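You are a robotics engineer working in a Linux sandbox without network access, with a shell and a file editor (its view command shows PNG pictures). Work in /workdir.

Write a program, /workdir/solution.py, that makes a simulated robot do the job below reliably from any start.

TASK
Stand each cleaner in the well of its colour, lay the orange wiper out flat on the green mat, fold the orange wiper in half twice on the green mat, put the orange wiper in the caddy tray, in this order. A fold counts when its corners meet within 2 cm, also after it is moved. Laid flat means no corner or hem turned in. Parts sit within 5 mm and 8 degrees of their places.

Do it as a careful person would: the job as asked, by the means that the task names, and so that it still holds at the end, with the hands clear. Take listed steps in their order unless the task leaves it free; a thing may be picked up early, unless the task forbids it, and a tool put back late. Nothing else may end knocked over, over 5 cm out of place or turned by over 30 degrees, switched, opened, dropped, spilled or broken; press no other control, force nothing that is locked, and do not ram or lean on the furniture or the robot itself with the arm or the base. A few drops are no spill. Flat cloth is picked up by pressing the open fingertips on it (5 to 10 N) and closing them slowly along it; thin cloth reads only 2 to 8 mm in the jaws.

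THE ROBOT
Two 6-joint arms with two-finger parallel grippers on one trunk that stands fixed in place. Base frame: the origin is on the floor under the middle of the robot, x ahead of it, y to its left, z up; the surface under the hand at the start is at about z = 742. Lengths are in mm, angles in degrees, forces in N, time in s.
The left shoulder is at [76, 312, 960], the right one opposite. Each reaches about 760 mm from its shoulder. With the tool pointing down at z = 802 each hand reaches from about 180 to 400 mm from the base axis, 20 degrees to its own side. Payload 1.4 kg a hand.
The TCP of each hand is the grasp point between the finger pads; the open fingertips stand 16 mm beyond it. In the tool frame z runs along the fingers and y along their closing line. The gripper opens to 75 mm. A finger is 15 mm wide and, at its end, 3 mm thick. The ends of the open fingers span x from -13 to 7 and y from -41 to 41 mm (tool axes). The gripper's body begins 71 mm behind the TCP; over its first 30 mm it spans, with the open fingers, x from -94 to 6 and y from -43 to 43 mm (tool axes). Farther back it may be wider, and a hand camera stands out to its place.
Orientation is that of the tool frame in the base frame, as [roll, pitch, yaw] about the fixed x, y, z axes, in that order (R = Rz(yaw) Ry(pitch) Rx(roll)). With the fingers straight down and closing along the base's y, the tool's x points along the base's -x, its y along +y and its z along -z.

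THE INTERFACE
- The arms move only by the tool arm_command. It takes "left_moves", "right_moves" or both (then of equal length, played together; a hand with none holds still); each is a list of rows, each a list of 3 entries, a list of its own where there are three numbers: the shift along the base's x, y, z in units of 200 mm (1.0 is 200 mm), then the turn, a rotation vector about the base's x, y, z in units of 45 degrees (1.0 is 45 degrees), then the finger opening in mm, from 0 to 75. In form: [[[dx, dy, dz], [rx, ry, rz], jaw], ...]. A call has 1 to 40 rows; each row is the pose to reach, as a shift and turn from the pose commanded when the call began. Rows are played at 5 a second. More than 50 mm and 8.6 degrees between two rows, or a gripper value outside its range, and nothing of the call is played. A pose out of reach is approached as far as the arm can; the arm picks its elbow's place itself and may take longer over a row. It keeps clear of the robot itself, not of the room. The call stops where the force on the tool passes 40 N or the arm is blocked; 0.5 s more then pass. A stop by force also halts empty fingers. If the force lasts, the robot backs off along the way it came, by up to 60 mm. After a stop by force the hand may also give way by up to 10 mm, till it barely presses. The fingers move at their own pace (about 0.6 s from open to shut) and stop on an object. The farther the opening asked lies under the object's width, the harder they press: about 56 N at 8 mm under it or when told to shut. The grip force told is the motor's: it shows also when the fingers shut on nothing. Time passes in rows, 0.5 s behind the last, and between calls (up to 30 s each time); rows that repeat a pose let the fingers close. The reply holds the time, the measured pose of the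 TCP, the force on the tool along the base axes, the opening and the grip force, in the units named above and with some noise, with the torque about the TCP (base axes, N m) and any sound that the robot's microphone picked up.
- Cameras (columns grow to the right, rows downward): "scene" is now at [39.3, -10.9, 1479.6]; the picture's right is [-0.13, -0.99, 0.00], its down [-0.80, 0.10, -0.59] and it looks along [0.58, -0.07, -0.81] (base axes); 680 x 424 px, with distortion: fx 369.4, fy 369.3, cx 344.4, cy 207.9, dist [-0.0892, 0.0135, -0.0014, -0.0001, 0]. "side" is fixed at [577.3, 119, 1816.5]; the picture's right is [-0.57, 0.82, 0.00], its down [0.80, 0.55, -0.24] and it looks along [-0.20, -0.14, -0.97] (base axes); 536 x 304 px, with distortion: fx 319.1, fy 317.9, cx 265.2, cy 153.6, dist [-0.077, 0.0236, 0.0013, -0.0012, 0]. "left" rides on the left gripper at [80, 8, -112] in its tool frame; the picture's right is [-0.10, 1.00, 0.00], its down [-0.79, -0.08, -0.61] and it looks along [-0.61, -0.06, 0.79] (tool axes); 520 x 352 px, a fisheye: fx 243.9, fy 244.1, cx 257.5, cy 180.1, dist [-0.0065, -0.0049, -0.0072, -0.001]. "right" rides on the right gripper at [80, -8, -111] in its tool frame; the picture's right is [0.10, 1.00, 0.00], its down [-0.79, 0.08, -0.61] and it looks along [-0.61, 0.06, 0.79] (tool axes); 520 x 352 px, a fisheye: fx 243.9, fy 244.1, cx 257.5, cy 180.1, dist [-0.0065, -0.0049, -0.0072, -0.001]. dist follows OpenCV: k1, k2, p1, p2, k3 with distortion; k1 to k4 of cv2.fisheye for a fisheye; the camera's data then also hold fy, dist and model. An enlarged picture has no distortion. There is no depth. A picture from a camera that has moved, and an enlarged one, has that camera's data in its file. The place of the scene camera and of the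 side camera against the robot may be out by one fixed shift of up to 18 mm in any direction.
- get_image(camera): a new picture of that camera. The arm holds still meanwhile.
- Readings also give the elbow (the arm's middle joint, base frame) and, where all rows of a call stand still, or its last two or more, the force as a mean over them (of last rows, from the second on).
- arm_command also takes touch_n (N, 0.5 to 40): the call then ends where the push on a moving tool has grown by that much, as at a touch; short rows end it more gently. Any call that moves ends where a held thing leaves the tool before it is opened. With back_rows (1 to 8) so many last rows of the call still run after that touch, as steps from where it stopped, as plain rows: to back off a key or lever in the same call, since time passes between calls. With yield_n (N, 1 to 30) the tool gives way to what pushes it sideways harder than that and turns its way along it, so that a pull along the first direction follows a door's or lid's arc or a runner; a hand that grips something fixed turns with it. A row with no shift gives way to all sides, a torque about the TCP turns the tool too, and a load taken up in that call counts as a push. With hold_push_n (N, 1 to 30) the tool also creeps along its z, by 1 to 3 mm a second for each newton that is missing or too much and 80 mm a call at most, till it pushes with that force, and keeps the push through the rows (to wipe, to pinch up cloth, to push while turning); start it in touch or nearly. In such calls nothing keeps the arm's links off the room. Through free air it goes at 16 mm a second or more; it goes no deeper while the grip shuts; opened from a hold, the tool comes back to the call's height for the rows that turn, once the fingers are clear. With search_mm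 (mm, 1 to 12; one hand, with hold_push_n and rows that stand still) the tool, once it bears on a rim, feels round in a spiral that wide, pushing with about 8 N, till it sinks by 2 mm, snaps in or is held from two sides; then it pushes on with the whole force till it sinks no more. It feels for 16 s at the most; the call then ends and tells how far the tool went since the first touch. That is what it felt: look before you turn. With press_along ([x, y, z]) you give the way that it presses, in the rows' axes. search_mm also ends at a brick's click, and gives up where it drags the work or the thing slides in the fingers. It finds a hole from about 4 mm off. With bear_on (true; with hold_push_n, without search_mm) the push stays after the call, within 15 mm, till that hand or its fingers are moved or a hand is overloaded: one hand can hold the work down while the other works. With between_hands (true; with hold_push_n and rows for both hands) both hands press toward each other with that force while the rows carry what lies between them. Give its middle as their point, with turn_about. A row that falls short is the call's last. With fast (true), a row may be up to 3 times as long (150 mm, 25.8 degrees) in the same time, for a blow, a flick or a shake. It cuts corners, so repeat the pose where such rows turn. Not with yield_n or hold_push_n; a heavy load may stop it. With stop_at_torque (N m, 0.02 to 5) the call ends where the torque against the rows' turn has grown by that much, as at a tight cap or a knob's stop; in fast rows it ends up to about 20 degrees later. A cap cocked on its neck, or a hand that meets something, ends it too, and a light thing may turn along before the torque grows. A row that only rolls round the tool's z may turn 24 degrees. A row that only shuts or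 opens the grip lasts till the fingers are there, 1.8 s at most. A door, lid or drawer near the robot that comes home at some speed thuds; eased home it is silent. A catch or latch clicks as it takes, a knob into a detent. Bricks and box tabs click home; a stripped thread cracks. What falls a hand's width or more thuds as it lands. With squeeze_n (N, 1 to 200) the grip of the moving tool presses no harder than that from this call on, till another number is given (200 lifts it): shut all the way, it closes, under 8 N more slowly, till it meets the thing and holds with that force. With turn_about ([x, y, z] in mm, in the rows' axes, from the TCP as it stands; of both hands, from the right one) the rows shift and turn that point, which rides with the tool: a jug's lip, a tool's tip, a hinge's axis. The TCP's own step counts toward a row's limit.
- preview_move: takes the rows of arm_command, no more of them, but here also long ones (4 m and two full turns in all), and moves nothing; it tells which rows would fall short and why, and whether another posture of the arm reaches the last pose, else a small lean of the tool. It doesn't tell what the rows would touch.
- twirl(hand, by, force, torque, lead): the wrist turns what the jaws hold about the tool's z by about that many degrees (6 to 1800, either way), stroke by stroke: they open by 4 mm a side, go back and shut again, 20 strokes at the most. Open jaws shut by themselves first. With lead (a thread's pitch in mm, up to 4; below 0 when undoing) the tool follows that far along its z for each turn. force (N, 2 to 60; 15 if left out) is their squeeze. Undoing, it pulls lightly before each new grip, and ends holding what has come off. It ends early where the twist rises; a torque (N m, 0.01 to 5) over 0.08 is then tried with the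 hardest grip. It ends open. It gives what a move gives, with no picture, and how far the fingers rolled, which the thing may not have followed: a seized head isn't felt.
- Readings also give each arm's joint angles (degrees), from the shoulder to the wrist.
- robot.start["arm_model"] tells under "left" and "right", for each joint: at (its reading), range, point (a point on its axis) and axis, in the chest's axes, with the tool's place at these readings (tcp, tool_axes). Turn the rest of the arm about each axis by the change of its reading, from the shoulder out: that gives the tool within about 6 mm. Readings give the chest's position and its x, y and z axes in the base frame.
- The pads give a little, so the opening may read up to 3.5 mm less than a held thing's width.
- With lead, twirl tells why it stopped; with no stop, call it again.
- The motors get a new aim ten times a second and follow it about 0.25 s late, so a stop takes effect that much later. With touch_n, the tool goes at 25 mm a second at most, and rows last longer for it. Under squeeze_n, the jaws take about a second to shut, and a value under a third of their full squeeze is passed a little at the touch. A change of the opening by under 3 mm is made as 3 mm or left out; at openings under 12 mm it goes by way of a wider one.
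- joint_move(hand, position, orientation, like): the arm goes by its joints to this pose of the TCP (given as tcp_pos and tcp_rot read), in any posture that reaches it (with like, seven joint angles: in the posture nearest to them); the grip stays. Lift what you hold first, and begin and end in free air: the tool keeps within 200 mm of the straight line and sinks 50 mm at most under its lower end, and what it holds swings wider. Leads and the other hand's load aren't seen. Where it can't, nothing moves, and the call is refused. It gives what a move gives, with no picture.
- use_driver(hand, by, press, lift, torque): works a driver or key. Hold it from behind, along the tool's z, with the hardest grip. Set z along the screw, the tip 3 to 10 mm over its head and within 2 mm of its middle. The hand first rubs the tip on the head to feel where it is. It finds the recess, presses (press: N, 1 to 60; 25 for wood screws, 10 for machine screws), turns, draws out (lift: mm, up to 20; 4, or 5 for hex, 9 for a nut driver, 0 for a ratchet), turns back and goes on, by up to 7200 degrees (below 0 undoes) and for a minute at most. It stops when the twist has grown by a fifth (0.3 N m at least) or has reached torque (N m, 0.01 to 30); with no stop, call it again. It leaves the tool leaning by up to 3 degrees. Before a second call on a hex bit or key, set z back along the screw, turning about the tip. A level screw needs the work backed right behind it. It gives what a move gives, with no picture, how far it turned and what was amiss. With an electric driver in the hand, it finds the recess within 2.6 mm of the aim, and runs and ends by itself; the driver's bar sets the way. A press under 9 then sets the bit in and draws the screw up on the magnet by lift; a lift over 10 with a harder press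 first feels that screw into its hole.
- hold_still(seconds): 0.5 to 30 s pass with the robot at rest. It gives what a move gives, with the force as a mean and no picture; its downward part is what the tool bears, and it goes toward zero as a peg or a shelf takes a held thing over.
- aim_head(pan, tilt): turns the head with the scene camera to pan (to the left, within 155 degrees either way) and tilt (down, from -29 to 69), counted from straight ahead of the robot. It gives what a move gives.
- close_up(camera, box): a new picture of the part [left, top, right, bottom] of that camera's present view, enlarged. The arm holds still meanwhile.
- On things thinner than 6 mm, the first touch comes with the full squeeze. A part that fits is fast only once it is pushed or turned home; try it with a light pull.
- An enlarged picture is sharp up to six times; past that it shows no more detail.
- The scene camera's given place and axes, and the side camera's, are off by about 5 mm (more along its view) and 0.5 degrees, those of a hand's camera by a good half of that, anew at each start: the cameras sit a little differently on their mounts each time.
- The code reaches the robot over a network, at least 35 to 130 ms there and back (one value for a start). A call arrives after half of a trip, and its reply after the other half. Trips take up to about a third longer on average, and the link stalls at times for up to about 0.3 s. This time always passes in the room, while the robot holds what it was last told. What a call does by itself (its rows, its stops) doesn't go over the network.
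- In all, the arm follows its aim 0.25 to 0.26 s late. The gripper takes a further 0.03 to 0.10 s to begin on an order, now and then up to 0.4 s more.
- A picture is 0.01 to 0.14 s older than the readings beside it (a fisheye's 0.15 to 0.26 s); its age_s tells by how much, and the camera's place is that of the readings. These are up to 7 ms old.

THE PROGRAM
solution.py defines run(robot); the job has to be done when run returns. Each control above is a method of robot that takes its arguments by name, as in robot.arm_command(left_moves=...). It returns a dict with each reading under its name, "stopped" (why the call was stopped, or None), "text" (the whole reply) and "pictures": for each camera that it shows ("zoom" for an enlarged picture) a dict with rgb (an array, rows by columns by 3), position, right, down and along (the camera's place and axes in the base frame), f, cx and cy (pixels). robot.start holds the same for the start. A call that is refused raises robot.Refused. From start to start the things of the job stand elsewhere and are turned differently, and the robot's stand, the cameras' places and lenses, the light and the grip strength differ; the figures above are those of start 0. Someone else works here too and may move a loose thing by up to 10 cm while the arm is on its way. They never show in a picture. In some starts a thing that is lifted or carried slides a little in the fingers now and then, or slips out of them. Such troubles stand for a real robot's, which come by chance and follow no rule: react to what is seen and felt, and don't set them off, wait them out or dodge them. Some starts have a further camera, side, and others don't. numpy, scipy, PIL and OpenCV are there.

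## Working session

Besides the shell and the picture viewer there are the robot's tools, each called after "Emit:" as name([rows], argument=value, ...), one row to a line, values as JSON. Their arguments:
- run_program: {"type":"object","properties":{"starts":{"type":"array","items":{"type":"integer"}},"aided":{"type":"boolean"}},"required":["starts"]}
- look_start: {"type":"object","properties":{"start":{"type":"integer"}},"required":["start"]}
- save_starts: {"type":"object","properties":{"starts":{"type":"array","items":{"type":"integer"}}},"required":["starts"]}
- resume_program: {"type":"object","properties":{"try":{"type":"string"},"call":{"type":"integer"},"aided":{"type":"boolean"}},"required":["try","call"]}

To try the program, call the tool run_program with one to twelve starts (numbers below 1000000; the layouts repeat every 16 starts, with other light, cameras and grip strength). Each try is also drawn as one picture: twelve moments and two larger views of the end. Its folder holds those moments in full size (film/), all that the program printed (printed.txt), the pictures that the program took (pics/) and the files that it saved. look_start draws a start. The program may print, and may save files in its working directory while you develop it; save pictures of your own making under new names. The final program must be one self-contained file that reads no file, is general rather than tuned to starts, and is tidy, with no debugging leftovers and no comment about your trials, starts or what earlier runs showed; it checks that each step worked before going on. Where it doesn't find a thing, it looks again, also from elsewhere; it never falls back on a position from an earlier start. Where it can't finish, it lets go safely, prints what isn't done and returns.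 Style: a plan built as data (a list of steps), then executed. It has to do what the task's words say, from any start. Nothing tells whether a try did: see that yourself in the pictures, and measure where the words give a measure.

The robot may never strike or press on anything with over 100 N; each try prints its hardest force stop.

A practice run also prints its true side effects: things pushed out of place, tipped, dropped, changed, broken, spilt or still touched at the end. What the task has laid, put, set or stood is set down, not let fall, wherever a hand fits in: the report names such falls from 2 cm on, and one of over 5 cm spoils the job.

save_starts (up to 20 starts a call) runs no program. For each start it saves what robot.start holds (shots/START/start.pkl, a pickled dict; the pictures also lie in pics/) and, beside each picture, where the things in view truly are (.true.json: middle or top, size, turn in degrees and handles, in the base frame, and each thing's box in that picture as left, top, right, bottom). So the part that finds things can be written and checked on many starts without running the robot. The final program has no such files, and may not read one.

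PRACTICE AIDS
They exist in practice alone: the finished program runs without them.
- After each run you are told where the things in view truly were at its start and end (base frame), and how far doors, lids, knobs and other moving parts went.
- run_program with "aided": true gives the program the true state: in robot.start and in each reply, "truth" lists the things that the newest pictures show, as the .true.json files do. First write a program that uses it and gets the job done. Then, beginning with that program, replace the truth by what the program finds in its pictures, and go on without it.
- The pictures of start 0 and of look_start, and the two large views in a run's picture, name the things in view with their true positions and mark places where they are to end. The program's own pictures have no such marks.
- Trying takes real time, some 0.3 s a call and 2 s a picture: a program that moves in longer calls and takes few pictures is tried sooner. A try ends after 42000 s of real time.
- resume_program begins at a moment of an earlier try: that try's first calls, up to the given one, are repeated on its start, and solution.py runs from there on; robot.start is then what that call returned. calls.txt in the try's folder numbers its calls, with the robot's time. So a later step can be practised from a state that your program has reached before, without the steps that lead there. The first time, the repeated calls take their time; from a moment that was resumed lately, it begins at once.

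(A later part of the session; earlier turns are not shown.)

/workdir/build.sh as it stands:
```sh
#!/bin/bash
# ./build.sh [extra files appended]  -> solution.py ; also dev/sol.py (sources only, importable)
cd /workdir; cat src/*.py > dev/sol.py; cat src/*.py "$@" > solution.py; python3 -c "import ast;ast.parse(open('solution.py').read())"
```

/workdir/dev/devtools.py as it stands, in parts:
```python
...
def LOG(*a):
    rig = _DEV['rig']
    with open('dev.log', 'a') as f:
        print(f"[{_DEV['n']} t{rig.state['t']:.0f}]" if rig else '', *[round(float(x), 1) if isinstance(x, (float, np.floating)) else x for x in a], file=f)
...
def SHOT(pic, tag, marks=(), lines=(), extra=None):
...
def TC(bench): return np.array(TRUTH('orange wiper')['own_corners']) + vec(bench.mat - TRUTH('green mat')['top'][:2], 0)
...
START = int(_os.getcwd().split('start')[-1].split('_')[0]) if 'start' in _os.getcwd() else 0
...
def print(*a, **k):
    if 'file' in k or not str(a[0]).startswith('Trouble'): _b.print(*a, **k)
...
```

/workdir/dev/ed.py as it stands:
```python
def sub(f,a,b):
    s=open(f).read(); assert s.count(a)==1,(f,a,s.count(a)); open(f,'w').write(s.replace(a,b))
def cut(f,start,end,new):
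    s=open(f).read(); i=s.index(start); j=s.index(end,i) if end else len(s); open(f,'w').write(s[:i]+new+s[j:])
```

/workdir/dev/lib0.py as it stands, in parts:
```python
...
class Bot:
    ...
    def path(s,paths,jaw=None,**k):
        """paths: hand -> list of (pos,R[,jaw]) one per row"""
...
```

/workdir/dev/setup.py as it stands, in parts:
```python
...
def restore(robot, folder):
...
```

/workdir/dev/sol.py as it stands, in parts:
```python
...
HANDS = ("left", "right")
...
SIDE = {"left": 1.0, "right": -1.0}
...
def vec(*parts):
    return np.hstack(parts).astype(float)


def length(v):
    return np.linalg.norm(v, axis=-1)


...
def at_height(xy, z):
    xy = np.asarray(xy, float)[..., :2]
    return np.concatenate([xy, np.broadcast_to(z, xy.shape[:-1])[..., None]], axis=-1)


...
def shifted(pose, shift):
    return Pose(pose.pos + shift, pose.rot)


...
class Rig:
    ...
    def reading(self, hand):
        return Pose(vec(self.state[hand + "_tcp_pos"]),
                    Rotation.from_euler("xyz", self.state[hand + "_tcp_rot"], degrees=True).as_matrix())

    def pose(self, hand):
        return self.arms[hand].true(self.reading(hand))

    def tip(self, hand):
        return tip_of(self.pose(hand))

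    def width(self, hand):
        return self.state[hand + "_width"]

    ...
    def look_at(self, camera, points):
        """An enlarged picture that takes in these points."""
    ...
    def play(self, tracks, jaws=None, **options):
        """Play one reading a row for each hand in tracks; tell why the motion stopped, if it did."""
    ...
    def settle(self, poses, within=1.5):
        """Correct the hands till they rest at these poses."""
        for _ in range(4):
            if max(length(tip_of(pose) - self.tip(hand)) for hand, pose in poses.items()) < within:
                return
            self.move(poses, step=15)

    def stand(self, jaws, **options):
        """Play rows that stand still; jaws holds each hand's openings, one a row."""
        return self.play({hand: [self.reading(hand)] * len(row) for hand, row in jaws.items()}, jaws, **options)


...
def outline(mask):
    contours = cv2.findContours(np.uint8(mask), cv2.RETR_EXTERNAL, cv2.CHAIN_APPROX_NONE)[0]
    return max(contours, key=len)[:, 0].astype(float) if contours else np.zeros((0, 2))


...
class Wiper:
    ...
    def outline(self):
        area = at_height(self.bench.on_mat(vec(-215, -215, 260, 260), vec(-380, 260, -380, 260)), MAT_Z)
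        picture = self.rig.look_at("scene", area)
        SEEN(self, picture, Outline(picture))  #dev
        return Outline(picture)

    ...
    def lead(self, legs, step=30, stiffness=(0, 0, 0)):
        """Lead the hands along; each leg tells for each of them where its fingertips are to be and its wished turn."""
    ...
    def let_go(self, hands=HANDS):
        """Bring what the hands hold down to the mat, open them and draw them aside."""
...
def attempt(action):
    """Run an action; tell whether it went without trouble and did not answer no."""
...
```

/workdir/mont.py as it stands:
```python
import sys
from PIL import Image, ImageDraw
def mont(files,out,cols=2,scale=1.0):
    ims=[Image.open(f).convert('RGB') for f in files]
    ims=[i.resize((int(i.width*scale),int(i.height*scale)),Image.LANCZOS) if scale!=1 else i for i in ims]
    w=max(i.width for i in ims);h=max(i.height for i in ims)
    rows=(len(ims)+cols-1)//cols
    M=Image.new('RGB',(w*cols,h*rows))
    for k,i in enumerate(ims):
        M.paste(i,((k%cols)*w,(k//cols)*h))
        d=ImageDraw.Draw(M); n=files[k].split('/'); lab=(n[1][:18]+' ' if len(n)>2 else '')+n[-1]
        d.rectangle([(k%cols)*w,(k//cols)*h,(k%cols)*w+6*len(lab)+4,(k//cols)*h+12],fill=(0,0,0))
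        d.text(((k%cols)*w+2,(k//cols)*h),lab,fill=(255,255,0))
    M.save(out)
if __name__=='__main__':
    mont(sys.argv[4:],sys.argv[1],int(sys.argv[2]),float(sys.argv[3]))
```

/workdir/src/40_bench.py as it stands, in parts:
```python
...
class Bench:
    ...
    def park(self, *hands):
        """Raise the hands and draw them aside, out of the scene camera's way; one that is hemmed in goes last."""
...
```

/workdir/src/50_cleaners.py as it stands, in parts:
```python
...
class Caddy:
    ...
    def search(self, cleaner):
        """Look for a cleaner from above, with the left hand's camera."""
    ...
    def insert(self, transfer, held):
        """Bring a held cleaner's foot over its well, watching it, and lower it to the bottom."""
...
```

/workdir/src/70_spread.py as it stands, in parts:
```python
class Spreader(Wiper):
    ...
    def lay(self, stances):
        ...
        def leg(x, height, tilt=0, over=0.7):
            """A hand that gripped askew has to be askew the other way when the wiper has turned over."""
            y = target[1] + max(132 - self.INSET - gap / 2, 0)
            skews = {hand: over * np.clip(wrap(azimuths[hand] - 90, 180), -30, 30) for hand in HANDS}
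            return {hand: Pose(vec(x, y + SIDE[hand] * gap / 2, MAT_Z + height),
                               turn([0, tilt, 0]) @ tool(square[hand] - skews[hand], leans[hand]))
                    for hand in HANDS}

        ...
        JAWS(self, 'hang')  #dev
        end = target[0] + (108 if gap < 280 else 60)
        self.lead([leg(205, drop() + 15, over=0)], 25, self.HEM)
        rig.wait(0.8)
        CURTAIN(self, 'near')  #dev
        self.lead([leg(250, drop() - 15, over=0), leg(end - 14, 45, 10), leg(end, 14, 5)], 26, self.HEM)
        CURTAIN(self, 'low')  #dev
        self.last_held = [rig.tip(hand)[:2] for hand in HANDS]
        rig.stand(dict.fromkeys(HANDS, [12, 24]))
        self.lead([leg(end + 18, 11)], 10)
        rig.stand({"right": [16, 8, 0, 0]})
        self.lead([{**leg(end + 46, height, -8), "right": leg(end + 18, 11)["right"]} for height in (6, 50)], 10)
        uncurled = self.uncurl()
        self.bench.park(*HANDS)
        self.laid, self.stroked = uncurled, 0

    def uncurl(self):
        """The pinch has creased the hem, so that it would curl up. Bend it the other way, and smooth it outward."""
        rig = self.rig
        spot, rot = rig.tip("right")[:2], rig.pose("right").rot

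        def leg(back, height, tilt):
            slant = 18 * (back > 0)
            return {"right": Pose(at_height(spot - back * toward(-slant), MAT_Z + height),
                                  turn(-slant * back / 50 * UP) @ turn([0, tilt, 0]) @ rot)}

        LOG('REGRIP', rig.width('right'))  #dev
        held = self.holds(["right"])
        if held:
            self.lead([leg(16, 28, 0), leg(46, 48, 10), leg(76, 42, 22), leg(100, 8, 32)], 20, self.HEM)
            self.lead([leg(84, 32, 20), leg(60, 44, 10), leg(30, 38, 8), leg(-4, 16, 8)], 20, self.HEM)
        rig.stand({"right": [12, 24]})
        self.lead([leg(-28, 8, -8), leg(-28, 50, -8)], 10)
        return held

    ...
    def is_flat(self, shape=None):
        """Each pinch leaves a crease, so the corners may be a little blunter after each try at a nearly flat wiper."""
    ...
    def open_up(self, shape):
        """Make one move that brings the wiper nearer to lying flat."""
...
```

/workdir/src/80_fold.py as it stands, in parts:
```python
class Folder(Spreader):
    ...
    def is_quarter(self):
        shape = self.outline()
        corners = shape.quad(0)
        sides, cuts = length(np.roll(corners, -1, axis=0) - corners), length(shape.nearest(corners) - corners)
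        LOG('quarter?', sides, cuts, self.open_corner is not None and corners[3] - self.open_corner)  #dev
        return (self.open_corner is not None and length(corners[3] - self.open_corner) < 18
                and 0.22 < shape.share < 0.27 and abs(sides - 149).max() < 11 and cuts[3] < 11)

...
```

```bash
cd /workdir; cp -r src old/src_102; cat > dev/e1.py <<'E'
from ed import *
f = 'src/70_spread.py'
cut(f, "        rig.stand(dict.fromkeys(HANDS, [12, 24]))", "    def uncurl(self):", '''        self.leave_hem(lambda ahead, *more: leg(end + ahead, *more))
        uncurled = self.uncurl()
        self.bench.park(*HANDS)
        self.laid, self.stroked = uncurled, 0

    def leave_hem(self, leg):
        """Let the pinched hem spring up and push it open; the right hand takes it anew as it stands."""
        self.rig.stand(dict.fromkeys(HANDS, [12, 24]))
        self.lead([leg(18, 11)], 10)
        self.rig.stand({"right": [16, 8, 0, 0]})
        self.lead([{**leg(46, height, -8), "right": leg(18, 11)["right"]} for height in (6, 50)], 10)

''')
sub('src/80_fold.py', "abs(sides - 149).max() < 11", "abs(sides - 148).max() < 14")
E
PYTHONPATH=dev python dev/e1.py; cat > dev/expH.py <<'E'

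def SIDE2(w, tag):
    for h in HANDS:
        t = w.rig.tip(h); SHOT(w.rig.look_at(h, [[t[0] + dx, t[1] - 25 * SIDE[h], z] for dx in (-65, 50) for z in (742, 775)]), h[0] + tag)
    LOG(tag, [(w.rig.tip(h).round().tolist(), w.rig.width(h), (min(TC(w.bench), key=lambda c: length(c - w.rig.tip(h))) - at_height(w.rig.tip(h), 743)).round().tolist()) for h in HANDS])

class X(Folder):
    def leave_hem(self, leg):
        SIDE2(self, 'shut')
        self.rig.stand(dict.fromkeys(HANDS, [12, 24]))
        SIDE2(self, 'open')
        self.lead([leg(18, 11)], 10)
        SIDE2(self, 'on')
        self.rig.stand({"right": [16, 8, 0, 0]})
        self.lead([{**leg(46, height, -8), "right": leg(18, 11)["right"]} for height in (6, 50)], 10)

def run2(robot):
    rig, bench, _ = restore(robot, f'/workdir/runs/102_start{START}'); w = X(bench)
    w.last_held = [vec(500, 10), vec(500, -230)]; w.shares = [0.9]
    for k in range(2):
        shape = w.outline(); w.is_flat(shape); w.laid = False
        w.open_up(shape)
    w.is_flat()
E
./build.sh dev/devtools.py dev/setup.py dev/expH.py
```

```text
(no output)
```

Emit:
resume_program(try="102_start199", call=346, aided=true)

```text
start 199: the program ran to its end; ended at 783 s after 67 calls; force stops 0; side effects: none; picture: runs/103_start199/film.png
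truly, at the start (base frame, mm): contact cleaner can middle [645.0, 67.0, 802.0], turned -102.0 degrees; alcohol bottle middle [666.0, 193.0, 790.0], turned 33.0 degrees; swab tube middle [633.0, 260.0, 785.0], turned -95.0 degrees; grease pen middle [547.0, 226.0, 795.0], turned -104.0 degrees; orange wiper middle [417.0, -176.0, 760.0], its own corners [[520.0, -158.0, 743.0], [464.0, -223.0, 743.0], [378.0, -210.0, 743.0], [403.0, -65.0, 752.0]], 25% lying open; green mat top [410.0, -145.0, 742.0], turned 90.0 degrees; caddy tray top [344.0, 180.0, 744.0], turned 90.0 degrees; blue lead middle [344.0, 483.0, 743.0]; black lead middle [344.0, 381.0, 743.0]; brown lead middle [344.0, 585.0, 743.0]; blue plug middle [472.0, 459.0, 746.0], turned -90.0 degrees; blue plug middle [472.0, 507.0, 746.0], turned -90.0 degrees; black plug middle [472.0, 405.0, 746.0], turned -90.0 degrees; brown plug middle [472.0, 561.0, 746.0], turned -90.0 degrees; black plug middle [472.0, 357.0, 746.0], turned -90.0 degrees; brown plug middle [472.0, 609.0, 746.0], turned -90.0 degrees
truly, at the end (base frame, mm): contact cleaner can middle [473.0, 247.0, 807.0], turned -141.0 degrees; alcohol bottle middle [474.0, 193.0, 795.0], turned -36.0 degrees; swab tube middle [473.0, 147.0, 790.0], turned -165.0 degrees; grease pen middle [473.0, 108.0, 800.0], turned -114.0 degrees; orange wiper middle [378.0, -118.0, 744.0], its own corners [[512.0, -248.0, 746.0], [487.0, 29.0, 745.0], [229.0, 23.0, 743.0], [251.0, -268.0, 743.0]], 88% lying open; green mat top [410.0, -145.0, 742.0], turned 90.0 degrees; caddy tray top [344.0, 180.0, 744.0], turned 90.0 degrees; blue lead middle [344.0, 483.0, 743.0]; black lead middle [344.0, 381.0, 743.0]; brown lead middle [344.0, 585.0, 743.0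]; blue plug middle [472.0, 459.0, 746.0], turned -90.0 degrees; blue plug middle [472.0, 507.0, 746.0], turned -90.0 degrees; blue work t-shirt middle [424.0, -666.0, 786.0], its own corners (two of the hem, then the upper outer ends) [[522.0, -709.0, 742.0], [490.0, -690.0, 741.0], [520.0, -626.0, 770.0], [520.0, -641.0, 744.0]], the middle of its top edge [365.0, -645.0, 819.0], 12% lying open; black plug middle [472.0, 405.0, 746.0], turned -90.0 degrees; brown plug middle [472.0, 561.0, 746.0], turned -90.0 degrees; black plug middle [472.0, 357.0, 746.0], turned -90.0 degrees
```

```bash
cd /workdir; grep -E "shut \[|open \[| on \[|REGRIP|== lay" runs/103_start199/dev.log | cut -c1-150; python mont.py v/m.png 3 0.85 $(ls runs/103_start199/my/*_l{shut,open,on}.jpg | sort) $(ls runs/103_start199/my/*_r{shut,open,on}.jpg | sort)
```

```text
[18 t700] shut [([496.0, 17.0, 758.0], 2.2, [-9.0, 21.0, 13.0]), ([499.0, -234.0, 757.0], 2.2, [-34.0, 3.0, 2.0])]
[21 t702] open [([495.0, 21.0, 755.0], 24.1, [-6.0, 18.0, 9.0]), ([498.0, -235.0, 756.0], 24.1, [-42.0, 9.0, 5.0])]
[24 t704] on [([519.0, 14.0, 756.0], 24.1, [-17.0, 23.0, 6.0]), ([516.0, -235.0, 749.0], 24.1, [-47.0, 14.0, 10.0])]
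[26 t708] REGRIP 0.0
[31 t720] == lay 0.885 C [[275, -278, 743], [240, 9, 743], [489, 37, 750], [523, -235, 771]] d [289, 250, 274, 253, 380, 374] top 771.0 open 0.88
[49 t749] shut [([498.0, 11.0, 761.0], 2.9, [-2.0, 23.0, 17.0]), ([499.0, -228.0, 760.0], 2.5, [-9.0, -11.0, 28.0])]
[52 t760] open [([500.0, 10.0, 760.0], 23.8, [-8.0, 27.0, 2.0]), ([498.0, -229.0, 759.0], 24.5, [-11.0, -18.0, 22.0])]
[55 t762] on [([514.0, 11.0, 753.0], 23.8, [-15.0, 26.0, 4.0]), ([516.0, -230.0, 751.0], 24.5, [-12.0, -16.0, 9.0])]
[57 t767] REGRIP 1.8
[64 t783] == lay 0.879 C [[516, -240, 746], [491, 37, 745], [233, 31, 743], [255, -260, 743]] d [278, 258, 291, 261, 391, 379] top 761.0 open 0.88
```

View /workdir/v/m.png

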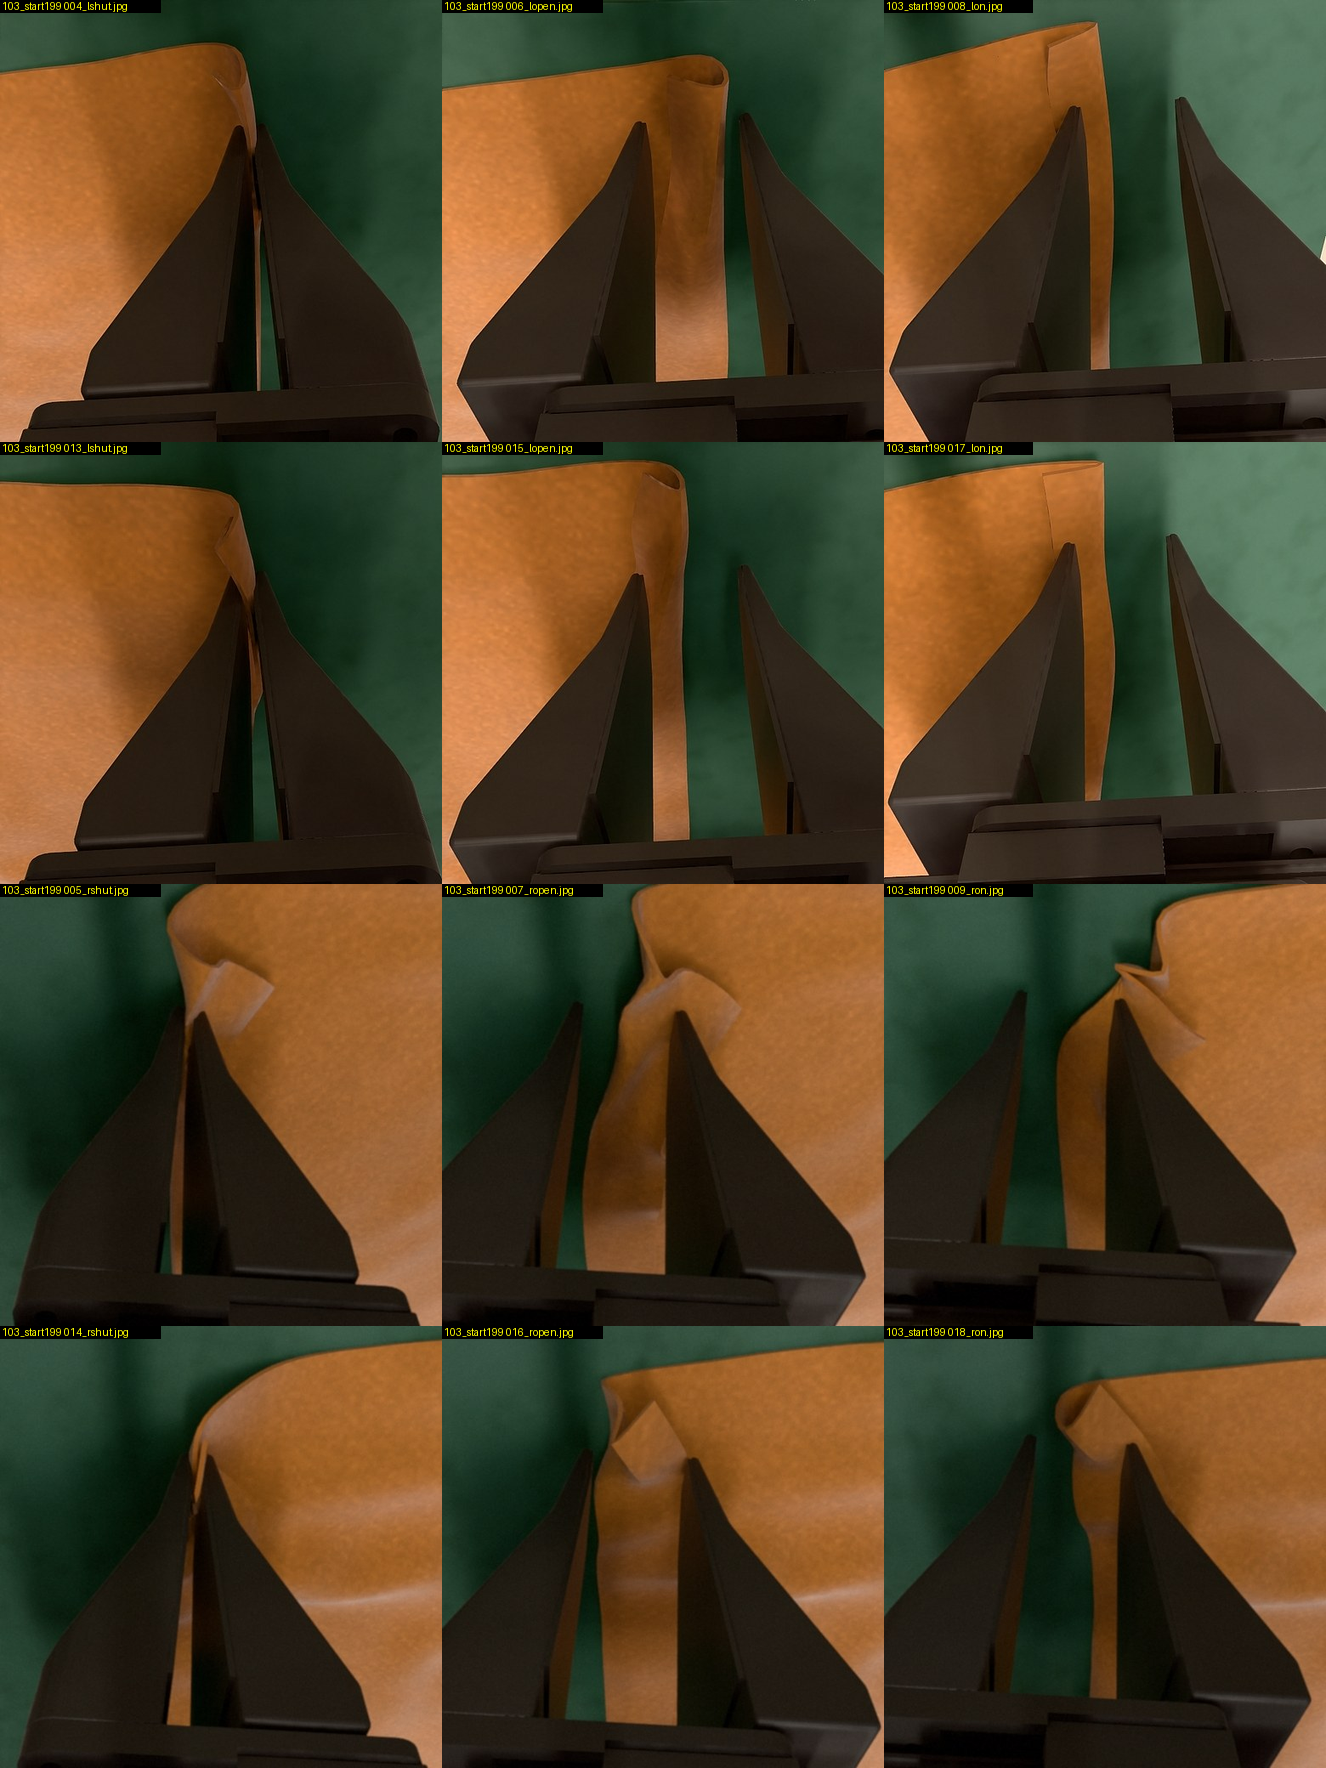

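```bash
cd /workdir/dev; cat > low.py <<'E'
import sys, re, glob, numpy as np, ast
rows = []
for r in sys.argv[1:]:
    for f in sorted(glob.glob(f'../runs/{r}_start*/dev.log')):
        name = f.split('/')[2].replace('_start', '/'); before = 0; out = []; down = {}; shut = {}; low = None
        for l in open(f):
            m = re.search(r'down \[(.*?)\] (left|right) tip \[(.*?)\] az (\S+) lean (\S+) roll (\S+)', l)
            if m: down[m.group(2)] = np.array(m.group(3).split(), float)
            m = re.search(r'shut (left|right) tip \[(.*?)\]', l)
            if m: shut[m.group(1)] = np.array(m.group(2).split(), float)
            m = re.search(r'NIP \[(.*?)\]', l)
            if m: nip = m.group(1)
            m = re.search(r'\] low C (\[\[.*?\]\])', l)
            if m: low = np.array(ast.literal_eval(m.group(1)))
            m = re.search(r'dirs .*(\[\[.*\]\])', l)
            if m: tips = np.array(ast.literal_eval(m.group(1)))
            m = re.search(r'REGRIP (\S+)', l)
            if m: re_ = float(m.group(1))
            m = re.search(r'== (\w+) ([\d.]+) C (\[\[.*?\]\]).*open (\S+)', l)
            if m:
                c = np.array(ast.literal_eval(m.group(3)))
                if m.group(1) == 'lay' and before > 0.8 and low is not None:
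                    ks = [np.argmin(np.linalg.norm(low - t, axis=1)) for t in tips]
                    rows.append((name, before, float(m.group(4)), nip, re_, [(low[k] - t).astype(int) for k, t in zip(ks, tips)], [(c[k] - [t[0], t[1], 743]).astype(int) for k, t in zip(ks, tips)],
                                 [(shut[h] - prev[k]).round().astype(int) for k, h in zip(ks, ('left', 'right'))]))
                before = float(m.group(4)); prev = c; low = None
if __name__ == '__main__':
    last = None
    for name, b, a, nip, re_, lo, af, sh in rows:
        if name != last: print('\n' + name, end=' '); last = name
        print(f"[{sh[0][0]},{-sh[0][1]}|{lo[0][0]},{lo[0][2]}|{af[0][0]}{'*' if af[0][0] < 12 else ''}]", end='')
E
python low.py 099 100 102
```

```text
099/173 [26,20|-3,-5|19]
099/174 [25,25|-10,-4|49]
099/176 [26,27|-8,-3|32][40,20|0,20|34]
099/177 [27,23|4,-9|50][28,21|6,0|24]
099/178 [10,21|-18,-2|26][28,24|-9,-8|36][30,21|-9,-5|21]
099/179 [12,17|24,2|16][11,5|8,1|37]
099/180 [28,26|-5,-7|22][23,21|-4,10|24][13,-1|-6,-9|8*]
099/181 [25,22|-7,-2|29]
099/182 [32,22|-2,1|22]
099/183 [35,16|5,5|5*][28,24|5,1|30][16,-2|3,14|12][26,22|5,1|36]
100/184 [15,11|0,-4|31][27,21|-6,11|43][31,22|-4,23|29][31,26|-4,5|33][30,25|-4,6|19][16,16|5,-1|9*][27,23|-7,8|17][15,17|3,-5|28]
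100/185 [29,22|-8,19|46][27,23|-5,-5|30]
100/186 [20,28|-12,17|58][30,28|-12,3|36][26,22|-2,6|55][25,28|-3,5|31][26,22|-2,3|43][35,22|-6,-5|43][29,22|-2,1|56][12,28|-4,-4|15]
100/187 [32,22|-4,2|24]
100/188 [13,23|-2,1|19]
100/189 [33,18|2,0|26][13,18|20,-12|39][14,10|1,4|25]
100/190 [33,22|-4,10|49][27,23|-4,9|37][26,24|-10,-6|27][25,23|-3,10|39]
100/192 [24,27|-15,-3|40][36,23|-4,26|56][30,19|-13,4|46][16,5|2,-2|19]
100/193 [27,23|7,5|33][27,22|1,-3|32]
100/195 [28,20|-3,0|24][28,18|-10,0|29][30,18|-6,-1|34][28,20|-7,2|29][28,19|-2,8|31][26,18|-3,-4|21][29,18|3,-1|10*]
102/196 [29,23|-14,-1|29][14,14|-1,-17|42][24,24|-6,-5|43][26,24|-8,-1|27][27,21|1,-1|39][28,22|-7,-5|37][26,20|1,-1|22]
102/197 [0,-13|-9,-15|0*][25,23|-2,3|19][32,3|-2,33|56][29,23|-4,0|19][32,-12|-15,-4|3*][28,23|-6,-1|22]
102/199 [32,20|-8,-4|-14*][32,15|-1,2|-8*][23,20|-1,0|-9*][29,22|-4,5|26][30,21|-9,-1|-12*][34,20|-1,10|40][25,23|-9,-2|24][37,22|-1,8|0*][28,21|-9,-2|-10*][34,19|-3,11|5*][26,22|0,3|-15*][32,18|-3,0|9*][30,21|-7,-2|-7*][36,25|-4,4|6*][30,22|-5,-1|-13*][35,21|-1,7|4*][29,22|-9,0|-14*][33,21|-3,4|26][29,21|-2,-3|-15*][30,18|-3,-3|-5*][29,21|-1,-3|22][30,20|-3,-2|-4*][33,19|-6,-1|-8*][36,22|-4,6|17][30,21|-1,2|-2*][35,21|-2,5|24]
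102/200 [28,26|-8,-5|27][30,19|-2,21|33]
102/202 [21,26|4,12|29][28,31|-9,12|47][27,15|-5,26|55][8,27|22,9|56]
102/204 [27,22|-1,9|54][31,26|-7,-1|23][27,24|2,25|27]
102/207 [32,17|-11,-1|26][24,25|-16,-5|29][30,24|-15,-2|25]
```

```bash
cd /workdir; sed -n '130,200p' src/20_rig.py; grep -nA22 "def aloft" src/40_bench.py
```

```text
    def wait(self, seconds):
        self.call("hold_still", seconds=seconds)

    def play(self, tracks, jaws=None, **options):
        """Play one reading a row for each hand in tracks; tell why the motion stopped, if it did."""
        count = len(next(iter(tracks.values())))
        openings = {hand: np.broadcast_to((jaws or {}).get(hand, self.jaw[hand]), count) for hand in tracks}
        origins, done = {hand: self.reading(hand) for hand in tracks}, 0
        while done < count:
            rows = {hand: np.array([[(pose.pos - origins[hand].pos) / 200, turn_between(origins[hand].rot, pose.rot) / 45]
                                    for pose in track[done:done + 40]]) for hand, track in tracks.items()}
            # A call holds 40 rows at most, and its turn is kept well under half a circle.
            take = min(np.argmax(np.append(length(part[:, 1]) > 2.2, True)) for part in rows.values())
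            stopped = self.call("arm_command", **options, **{
                hand + "_moves": [row.tolist() + [float(jaw)] for row, jaw in zip(part[:take], openings[hand][done:])]
                for hand, part in rows.items()})["stopped"]
            done += take
            origins = {hand: track[done - 1] for hand, track in tracks.items()}
            self.jaw.update({hand: float(openings[hand][done - 1]) for hand in tracks})
            if stopped:
                return stopped
            for hand, goal in origins.items():
                if "hold_push_n" not in options and length(self.reading(hand).pos - goal.pos) > 38:
                    return f"the {hand} hand fell short"
        return None

    def try_move(self, routes, step=44.0, jaws=None, **options):
        """Lead the hands through their waypoints together, at up to step mm a row; tell why they stopped early."""
        routes = {hand: [self.reading(hand)] + [self.arms[hand].told(pose) for pose in
                                                (route if isinstance(route, list) else [route])]
                  for hand, route in routes.items()}
        legs = np.max([[max(length(b.pos - a.pos) / step, length(turn_between(a.rot, b.rot)) / 7.4, 1e-3)
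                        for a, b in zip(route, route[1:])] for route in routes.values()], axis=0)
        ends = np.cumsum(vec(0, legs))
        pace = np.ones(int(np.ceil(ends[-1])) + (1 if ends[-1] > 2 else 0))
        pace[[0, -1]] = 0.5 if ends[-1] > 2 else 1.0
        marks = np.interp(np.cumsum(pace) / pace.sum() * ends[-1], ends, np.arange(len(ends)))
        leg = np.minimum(marks.astype(int), len(legs) - 1)
        tracks = {hand: [between(route[k], route[k + 1], mark - k) for k, mark in zip(leg, marks)]
                  for hand, route in routes.items()}
        return self.play(tracks, jaws, **options)

    def move(self, routes, step=44.0, jaws=None, **options):
        stopped = self.try_move(routes, step, jaws, **options)
        if stopped:
            raise Trouble(f"a move ended early: {stopped}")

    def nudge(self, hand, pose):
        """Make a short move and let the hand come to rest."""
        start, goal = self.reading(hand), self.arms[hand].told(pose)
        count = 1 + int(max(length(goal.pos - start.pos) / 8, length(turn_between(start.rot, goal.rot)) / 4))
        stopped = self.play({hand: [between(start, goal, (k + 1) / count) for k in range(count)] + [goal]})
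        if stopped:
            raise Trouble(f"a move ended early: {stopped}")

    def settle(self, poses, within=1.5):
        """Correct the hands till they rest at these poses."""
        for _ in range(4):
            if max(length(tip_of(pose) - self.tip(hand)) for hand, pose in poses.items()) < within:
                return
            self.move(poses, step=15)

    def stand(self, jaws, **options):
        """Play rows that stand still; jaws holds each hand's openings, one a row."""
        return self.play({hand: [self.reading(hand)] * len(row) for hand, row in jaws.items()}, jaws, **options)
50:    def aloft(self, hand, tip, rot, room=9.0, walls=(), opening=20, after=None, stiffness=(0, 0, 0)):
51-        """A pose with the fingertips at a point, turned from rot, and from the pose before, as little as can be.
52-
53-        stiffness adds to the cost of turning about each of the tool's axes."""
54-        poses = tip_pose(tip, self.BENDS @ rot)
55-        cost = (self.BEND_COST + 15 * np.maximum(room - self.rig.arms[hand].room(poses), 0)
56-                + abs(self.BEND_TURNS @ rot) @ stiffness)
57-        if after is not None:
58-            cost = cost + 0.7 * length(turn_between(after.rot, poses.rot))
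59-        cost[cost > cost.min() + 120] = np.inf
60-        choice = functools.partial(self.cheapest, hand, poses, cost, gripper_points(opening))
61-        pose = choice(walls, 12, after) or choice(walls, 4, after) or choice((), 4, after) or choice((), 8)
62-        if pose is None:
63-            raise Trouble(f"the {hand} hand has no room at {np.round(tip)}")
64-        return pose
65-
66-    def risk(self, arm, poses, body, but):
67-        """How little room each of an array of poses leaves to the things on the table."""
68-        return np.maximum(28 - arm.clearance(poses, body, self.obstacles(but)), 0) ** 2
69-
70-    def way_up(self, hand, pose, height, body, but):
71-        """The pose at a height to which a straight way from this pose is the safest, and its risk."""
72-        arm, rise = self.rig.arms[hand], height - tip_of(pose)[2]
```

```bash
cd /workdir; cat > dev/expH.py <<'E'

def SIDE2(w, tag):
    for h in HANDS[:1]:
        t = w.rig.tip(h); SHOT(w.rig.look_at(h, [[t[0] + dx, t[1] + 10 * SIDE[h], z] for dx in (-45, 45) for z in (742, 765)]), h[0] + tag)
    LOG('>', tag, [(w.rig.tip(h)[[0, 2]].round().astype(int).tolist(), (min(TC(w.bench), key=lambda c: length(c - w.rig.tip(h))) - at_height(w.rig.tip(h), 743))[[0, 2]].round().astype(int).tolist()) for h in HANDS])

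class X(Folder):
    variant = 0
    def leave_hem(self, leg):
        rig = self.rig
        back, down, jaws = [(12, 0, [12, 24, 30, 30]), (16, 0, [24, 40, 40, 40]), (12, -8, [12, 24, 30, 30])][self.variant]
        rig.play({hand: [shifted(rig.reading(hand), vec(-back, 0, -down) * share) for share in (0.6, 1, 1, 1)] for hand in HANDS}, dict.fromkeys(HANDS, jaws))
        SIDE2(self, 'open')
        rig.jaw = dict.fromkeys(HANDS, 24)
        self.lead([leg(18, 11)], 10)
        SIDE2(self, 'on')
        self.rig.stand({"right": [16, 8, 0, 0]})
        self.lead([{**leg(46, height, -8), "right": leg(18, 11)["right"]} for height in (6, 50)], 10)

def run2(robot):
    rig, bench, _ = restore(robot, f'/workdir/runs/102_start{START}'); w = X(bench)
    w.last_held = [vec(500, 10), vec(500, -230)]; w.shares = [0.9]
    for k in range(6):
        shape = w.outline(); w.is_flat(shape); w.laid = False; w.variant = k // 2
        w.open_up(shape)
    w.is_flat()
E
./build.sh dev/devtools.py dev/setup.py dev/expH.py
```

```text
(no output)
```

Emit:
resume_program(try="102_start199", call=346, aided=true)

```text
start 199: the program ran to its end; ended at 905 s after 130 calls; force stops 0; side effects: none; picture: runs/104_start199/film.png
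truly, at the start (base frame, mm): contact cleaner can middle [645.0, 67.0, 802.0], turned -102.0 degrees; alcohol bottle middle [666.0, 193.0, 790.0], turned 33.0 degrees; swab tube middle [633.0, 260.0, 785.0], turned -95.0 degrees; grease pen middle [547.0, 226.0, 795.0], turned -104.0 degrees; orange wiper middle [417.0, -176.0, 760.0], its own corners [[520.0, -158.0, 743.0], [464.0, -223.0, 743.0], [378.0, -210.0, 743.0], [403.0, -65.0, 752.0]], 25% lying open; green mat top [410.0, -145.0, 742.0], turned 90.0 degrees; caddy tray top [344.0, 180.0, 744.0], turned 90.0 degrees; blue lead middle [344.0, 483.0, 743.0]; black lead middle [344.0, 381.0, 743.0]; brown lead middle [344.0, 585.0, 743.0]; blue plug middle [472.0, 459.0, 746.0], turned -90.0 degrees; blue plug middle [472.0, 507.0, 746.0], turned -90.0 degrees; black plug middle [472.0, 405.0, 746.0], turned -90.0 degrees; brown plug middle [472.0, 561.0, 746.0], turned -90.0 degrees; black plug middle [472.0, 357.0, 746.0], turned -90.0 degrees; brown plug middle [472.0, 609.0, 746.0], turned -90.0 degrees
truly, at the end (base frame, mm): contact cleaner can middle [473.0, 247.0, 807.0], turned -141.0 degrees; alcohol bottle middle [474.0, 193.0, 795.0], turned -36.0 degrees; swab tube middle [473.0, 147.0, 790.0], turned -165.0 degrees; grease pen middle [473.0, 108.0, 800.0], turned -114.0 degrees; orange wiper middle [380.0, -127.0, 744.0], its own corners [[247.0, -285.0, 743.0], [231.0, 11.0, 743.0], [484.0, 28.0, 749.0], [486.0, -251.0, 766.0]], 90% lying open; green mat top [410.0, -145.0, 742.0], turned 90.0 degrees; caddy tray top [344.0, 180.0, 744.0], turned 90.0 degrees; cleaning caddy middle [375.0, 180.0, 759.0], turned -90.0 degrees; black plug middle [472.0, 357.0, 746.0], turned -90.0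 degrees; black plug middle [472.0, 405.0, 746.0], turned -90.0 degrees; black lead middle [344.0, 381.0, 743.0]
```

```bash
cd /workdir; grep -E "\] > |REGRIP|== lay|TROUB|CRASH" runs/104_start199/dev.log | sed -E 's/ C \[.*top/ top/' | cut -c1-150; python mont.py v/m.png 4 0.75 $(ls runs/104_start199/my/*_l{open,on}.jpg | sort)
```

```text
[18 t702] > open [([482, 752], [3, 9]), ([487, 754], [-40, 6])]
[20 t704] > on [([518, 756], [-2, 12]), ([517, 754], [-49, 15])]
[22 t709] REGRIP 0.0
[27 t720] == lay 0.971 top 755.0 open 0.97
[42 t748] > open [([485, 755], [1, 12]), ([484, 754], [-10, 9])]
[44 t750] > on [([517, 756], [-2, 8]), ([518, 755], [-19, 15])]
[46 t756] REGRIP 0.0
[51 t767] == lay 0.980 top 757.0 open 0.97
[67 t796] > open [([480, 755], [10, 7]), ([481, 756], [-10, 5])]
[69 t797] > on [([518, 757], [-17, 5]), ([518, 754], [-43, 11])]
[71 t802] REGRIP 0.0
[76 t813] == lay 0.884 top 759.0 open 0.88
[94 t845] > open [([481, 754], [11, 4]), ([487, 754], [-3, 2])]
[96 t847] > on [([518, 757], [-19, 6]), ([516, 754], [-13, 2])]
[98 t852] REGRIP 0.0
[103 t863] == lay 0.885 top 758.0 open 0.89
[122 t897] > open [([487, 762], [0, 6]), ([488, 762], [-6, 21])]
[124 t898] > on [([519, 759], [-21, 8]), ([519, 757], [-24, 24])]
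[126 t902] REGRIP 1.4
[127 t905] TROUBLE a move ended early: stopped in row 8 (right hand): the held thing left the tool; the commanded pose is now the measured one
```

View /workdir/v/m.png

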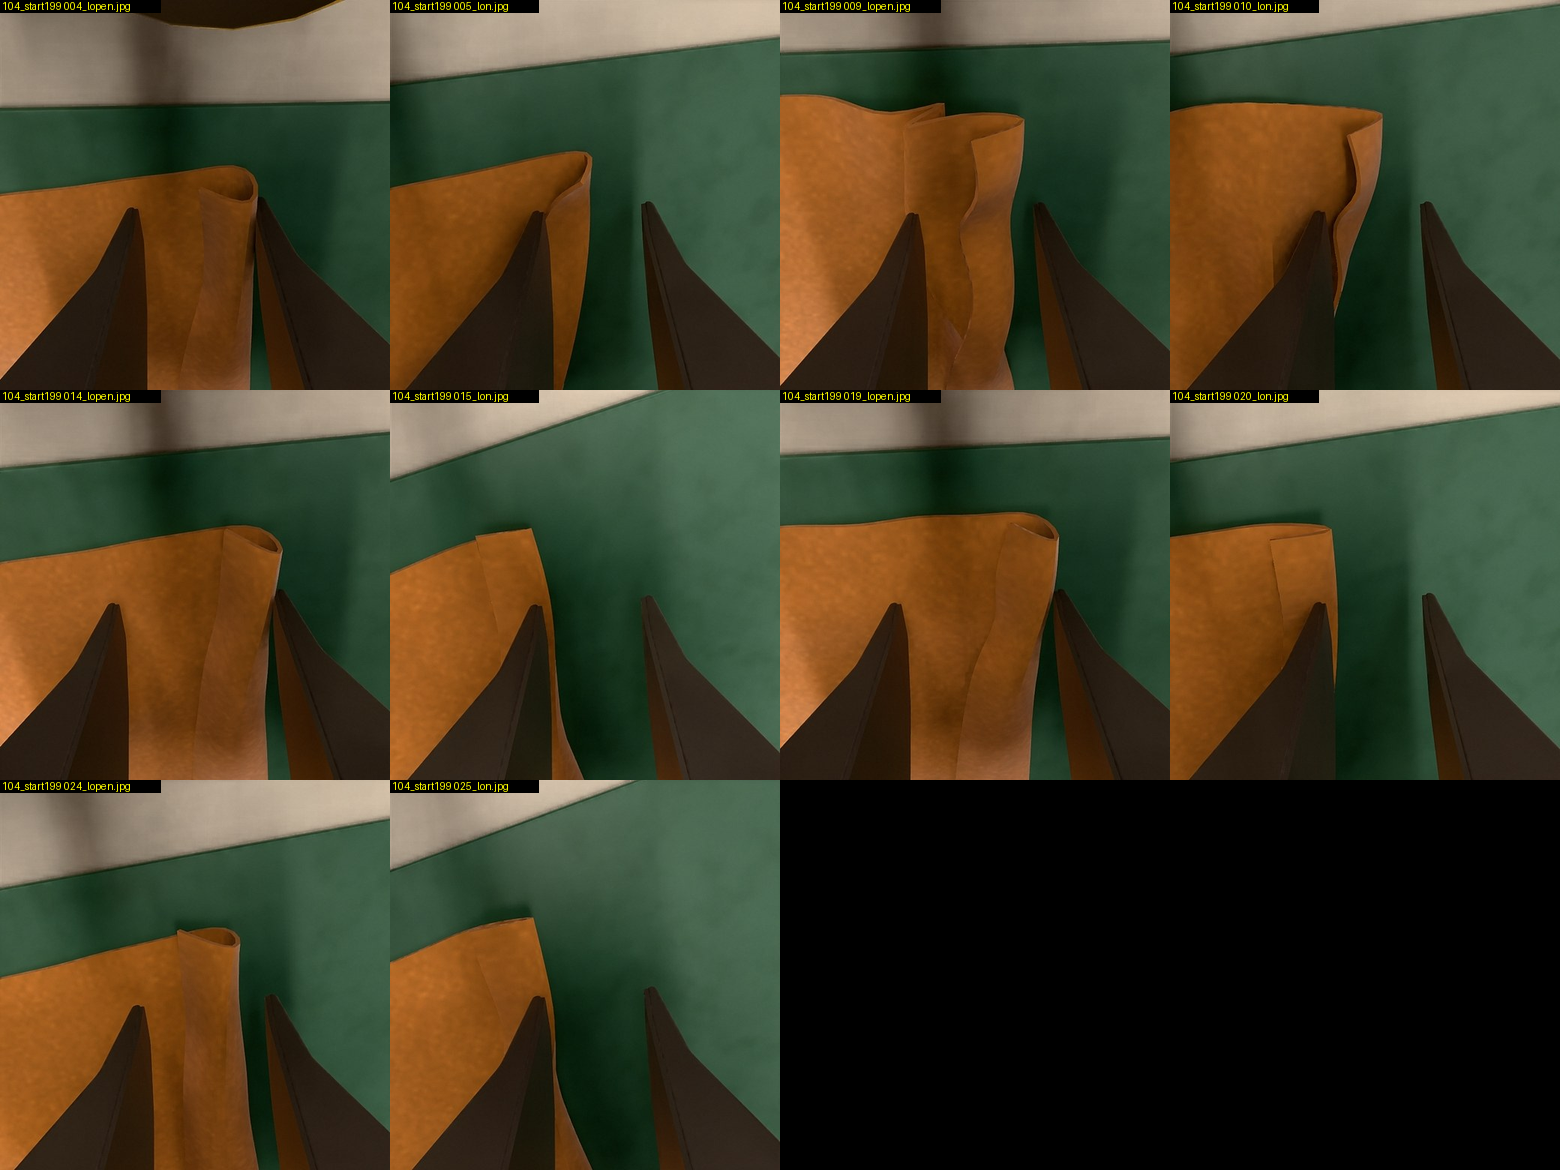

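```bash
cd /workdir; python - <<'E'
import sys; sys.path.insert(0, 'dev')
from ed import *
cut('dev/expH.py', "        back, down, jaws =", "def run2", '''        rig.play({hand: [shifted(rig.reading(hand), vec(-12, 0, 0) * share) for share in (0.6, 1, 1, 1)] for hand in HANDS}, dict.fromkeys(HANDS, [12, 24, 30, 30]))
        rig.settle({hand: shifted(rig.pose(hand), leg(-12, 6)[hand].pos - rig.tip(hand)) for hand in HANDS})
        SIDE2(self, 'open')
        rig.jaw = dict.fromkeys(HANDS, 24)
        self.lead([leg(6, 4, 5), leg(18, 10)], 10)
        SIDE2(self, 'on')
        self.rig.stand({"right": [16, 8, 0, 0]})
        self.lead([{**leg(46, height, -8), "right": leg(18, 11)["right"]} for height in (6, 50)], 10)

''')
sub('dev/expH.py', "HANDS[:1]", "HANDS")
sub('dev/expH.py', "        w.open_up(shape)", "        attempt(lambda: w.open_up(shape)) or w.let_go()")
E
./build.sh dev/devtools.py dev/setup.py dev/expH.py
```

```text
(no output)
```

Emit:
resume_program(try="102_start199", call=346, aided=true)

```text
start 199: the program ran to its end; ended at 1010 s after 201 calls; force stops 0; side effects: none; picture: runs/105_start199/film.png
truly, at the start (base frame, mm): contact cleaner can middle [645.0, 67.0, 802.0], turned -102.0 degrees; alcohol bottle middle [666.0, 193.0, 790.0], turned 33.0 degrees; swab tube middle [633.0, 260.0, 785.0], turned -95.0 degrees; grease pen middle [547.0, 226.0, 795.0], turned -104.0 degrees; orange wiper middle [417.0, -176.0, 760.0], its own corners [[520.0, -158.0, 743.0], [464.0, -223.0, 743.0], [378.0, -210.0, 743.0], [403.0, -65.0, 752.0]], 25% lying open; green mat top [410.0, -145.0, 742.0], turned 90.0 degrees; caddy tray top [344.0, 180.0, 744.0], turned 90.0 degrees; blue lead middle [344.0, 483.0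, 743.0]; black lead middle [344.0, 381.0, 743.0]; brown lead middle [344.0, 585.0, 743.0]; blue plug middle [472.0, 459.0, 746.0], turned -90.0 degrees; blue plug middle [472.0, 507.0, 746.0], turned -90.0 degrees; black plug middle [472.0, 405.0, 746.0], turned -90.0 degrees; brown plug middle [472.0, 561.0, 746.0], turned -90.0 degrees; black plug middle [472.0, 357.0, 746.0], turned -90.0 degrees; brown plug middle [472.0, 609.0, 746.0], turned -90.0 degrees
truly, at the end (base frame, mm): contact cleaner can middle [473.0, 247.0, 807.0], turned -141.0 degrees; alcohol bottle middle [474.0, 193.0, 795.0], turned -36.0 degrees; swab tube middle [473.0, 147.0, 790.0], turned -165.0 degrees; grease pen middle [473.0, 108.0, 800.0], turned -114.0 degrees; orange wiper middle [397.0, -110.0, 745.0], its own corners [[459.0, -244.0, 750.0], [523.0, 33.0, 751.0], [255.0, 33.0, 746.0], [268.0, -261.0, 743.0]], 88% lying open; green mat top [410.0, -145.0, 742.0], turned 90.0 degrees; caddy tray top [344.0, 180.0, 744.0], turned 90.0 degrees; blue lead middle [344.0, 483.0, 743.0]; black lead middle [344.0, 381.0, 743.0]; brown lead middle [344.0, 585.0, 743.0]; blue plug middle [472.0, 459.0, 746.0], turned -90.0 degrees; blue plug middle [472.0, 507.0, 746.0], turned -90.0 degrees; blue work t-shirt middle [424.0, -666.0, 786.0], its own corners (two of the hem, then the upper outer ends) [[522.0, -709.0, 742.0], [490.0, -690.0, 741.0], [520.0, -626.0, 770.0], [520.0, -641.0, 744.0]], the middle of its top edge [365.0, -645.0, 819.0], 12% lying open; black plug middle [472.0, 405.0, 746.0], turned -90.0 degrees; brown plug middle [472.0, 561.0, 746.0], turned -90.0 degrees; black plug middle [472.0, 357.0, 746.0], turned -90.0 degrees
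```

```bash
cd /workdir; grep -E "\] > |REGRIP|== lay|TROUB|CRASH" runs/105_start199/dev.log | sed -E 's/ C \[.*top/ top/' | cut -c1-150; python mont.py v/m.png 6 0.55 $(ls runs/105_start199/my/*_l{open,on}.jpg | sort) $(ls runs/105_start199/my/*_r{open,on}.jpg | sort)
```

```text
[23 t705] > open [([488, 749], [0, 8]), ([488, 748], [-34, 1])]
[26 t708] > on [([511, 753], [-8, 5]), ([515, 748], [-38, 1])]
[28 t713] REGRIP 2.5
[35 t728] == lay 0.872 top 765.0 open 0.87
[55 t760] > open [([489, 748], [-9, 13]), ([488, 748], [-2, 20])]
[58 t764] > on [([515, 756], [-9, 20]), ([517, 749], [-1, 16])]
[60 t774] REGRIP 1.8
[67 t789] == lay 0.964 top 759.0 open 0.97
[90 t824] > open [([490, 748], [9, 4]), ([486, 747], [1, 3])]
[93 t826] > on [([512, 754], [9, 13]), ([515, 750], [-27, 2])]
[95 t830] REGRIP 1.8
[102 t846] == lay 0.889 top 760.0 open 0.89
[125 t886] > open [([488, 748], [1, 12]), ([489, 748], [-17, 2])]
[128 t888] > on [([517, 754], [-2, 16]), ([515, 749], [-27, 9])]
[130 t893] REGRIP 0.0
[135 t904] == lay 0.928 top 765.0 open 0.92
[154 t934] > open [([488, 748], [1, 11]), ([488, 748], [1, 7])]
[157 t936] > on [([515, 751], [3, 14]), ([516, 749], [-24, 2])]
[159 t941] REGRIP 2.2
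[166 t957] == lay 0.869 top 771.0 open 0.88
[188 t992] > open [([488, 748], [8, 2]), ([488, 747], [-28, 6])]
[191 t994] > on [([519, 755], [-9, 5]), ([516, 749], [-53, 5])]
[193 t998] REGRIP 0.0
[198 t1010] == lay 0.889 top 762.0 open 0.88
```

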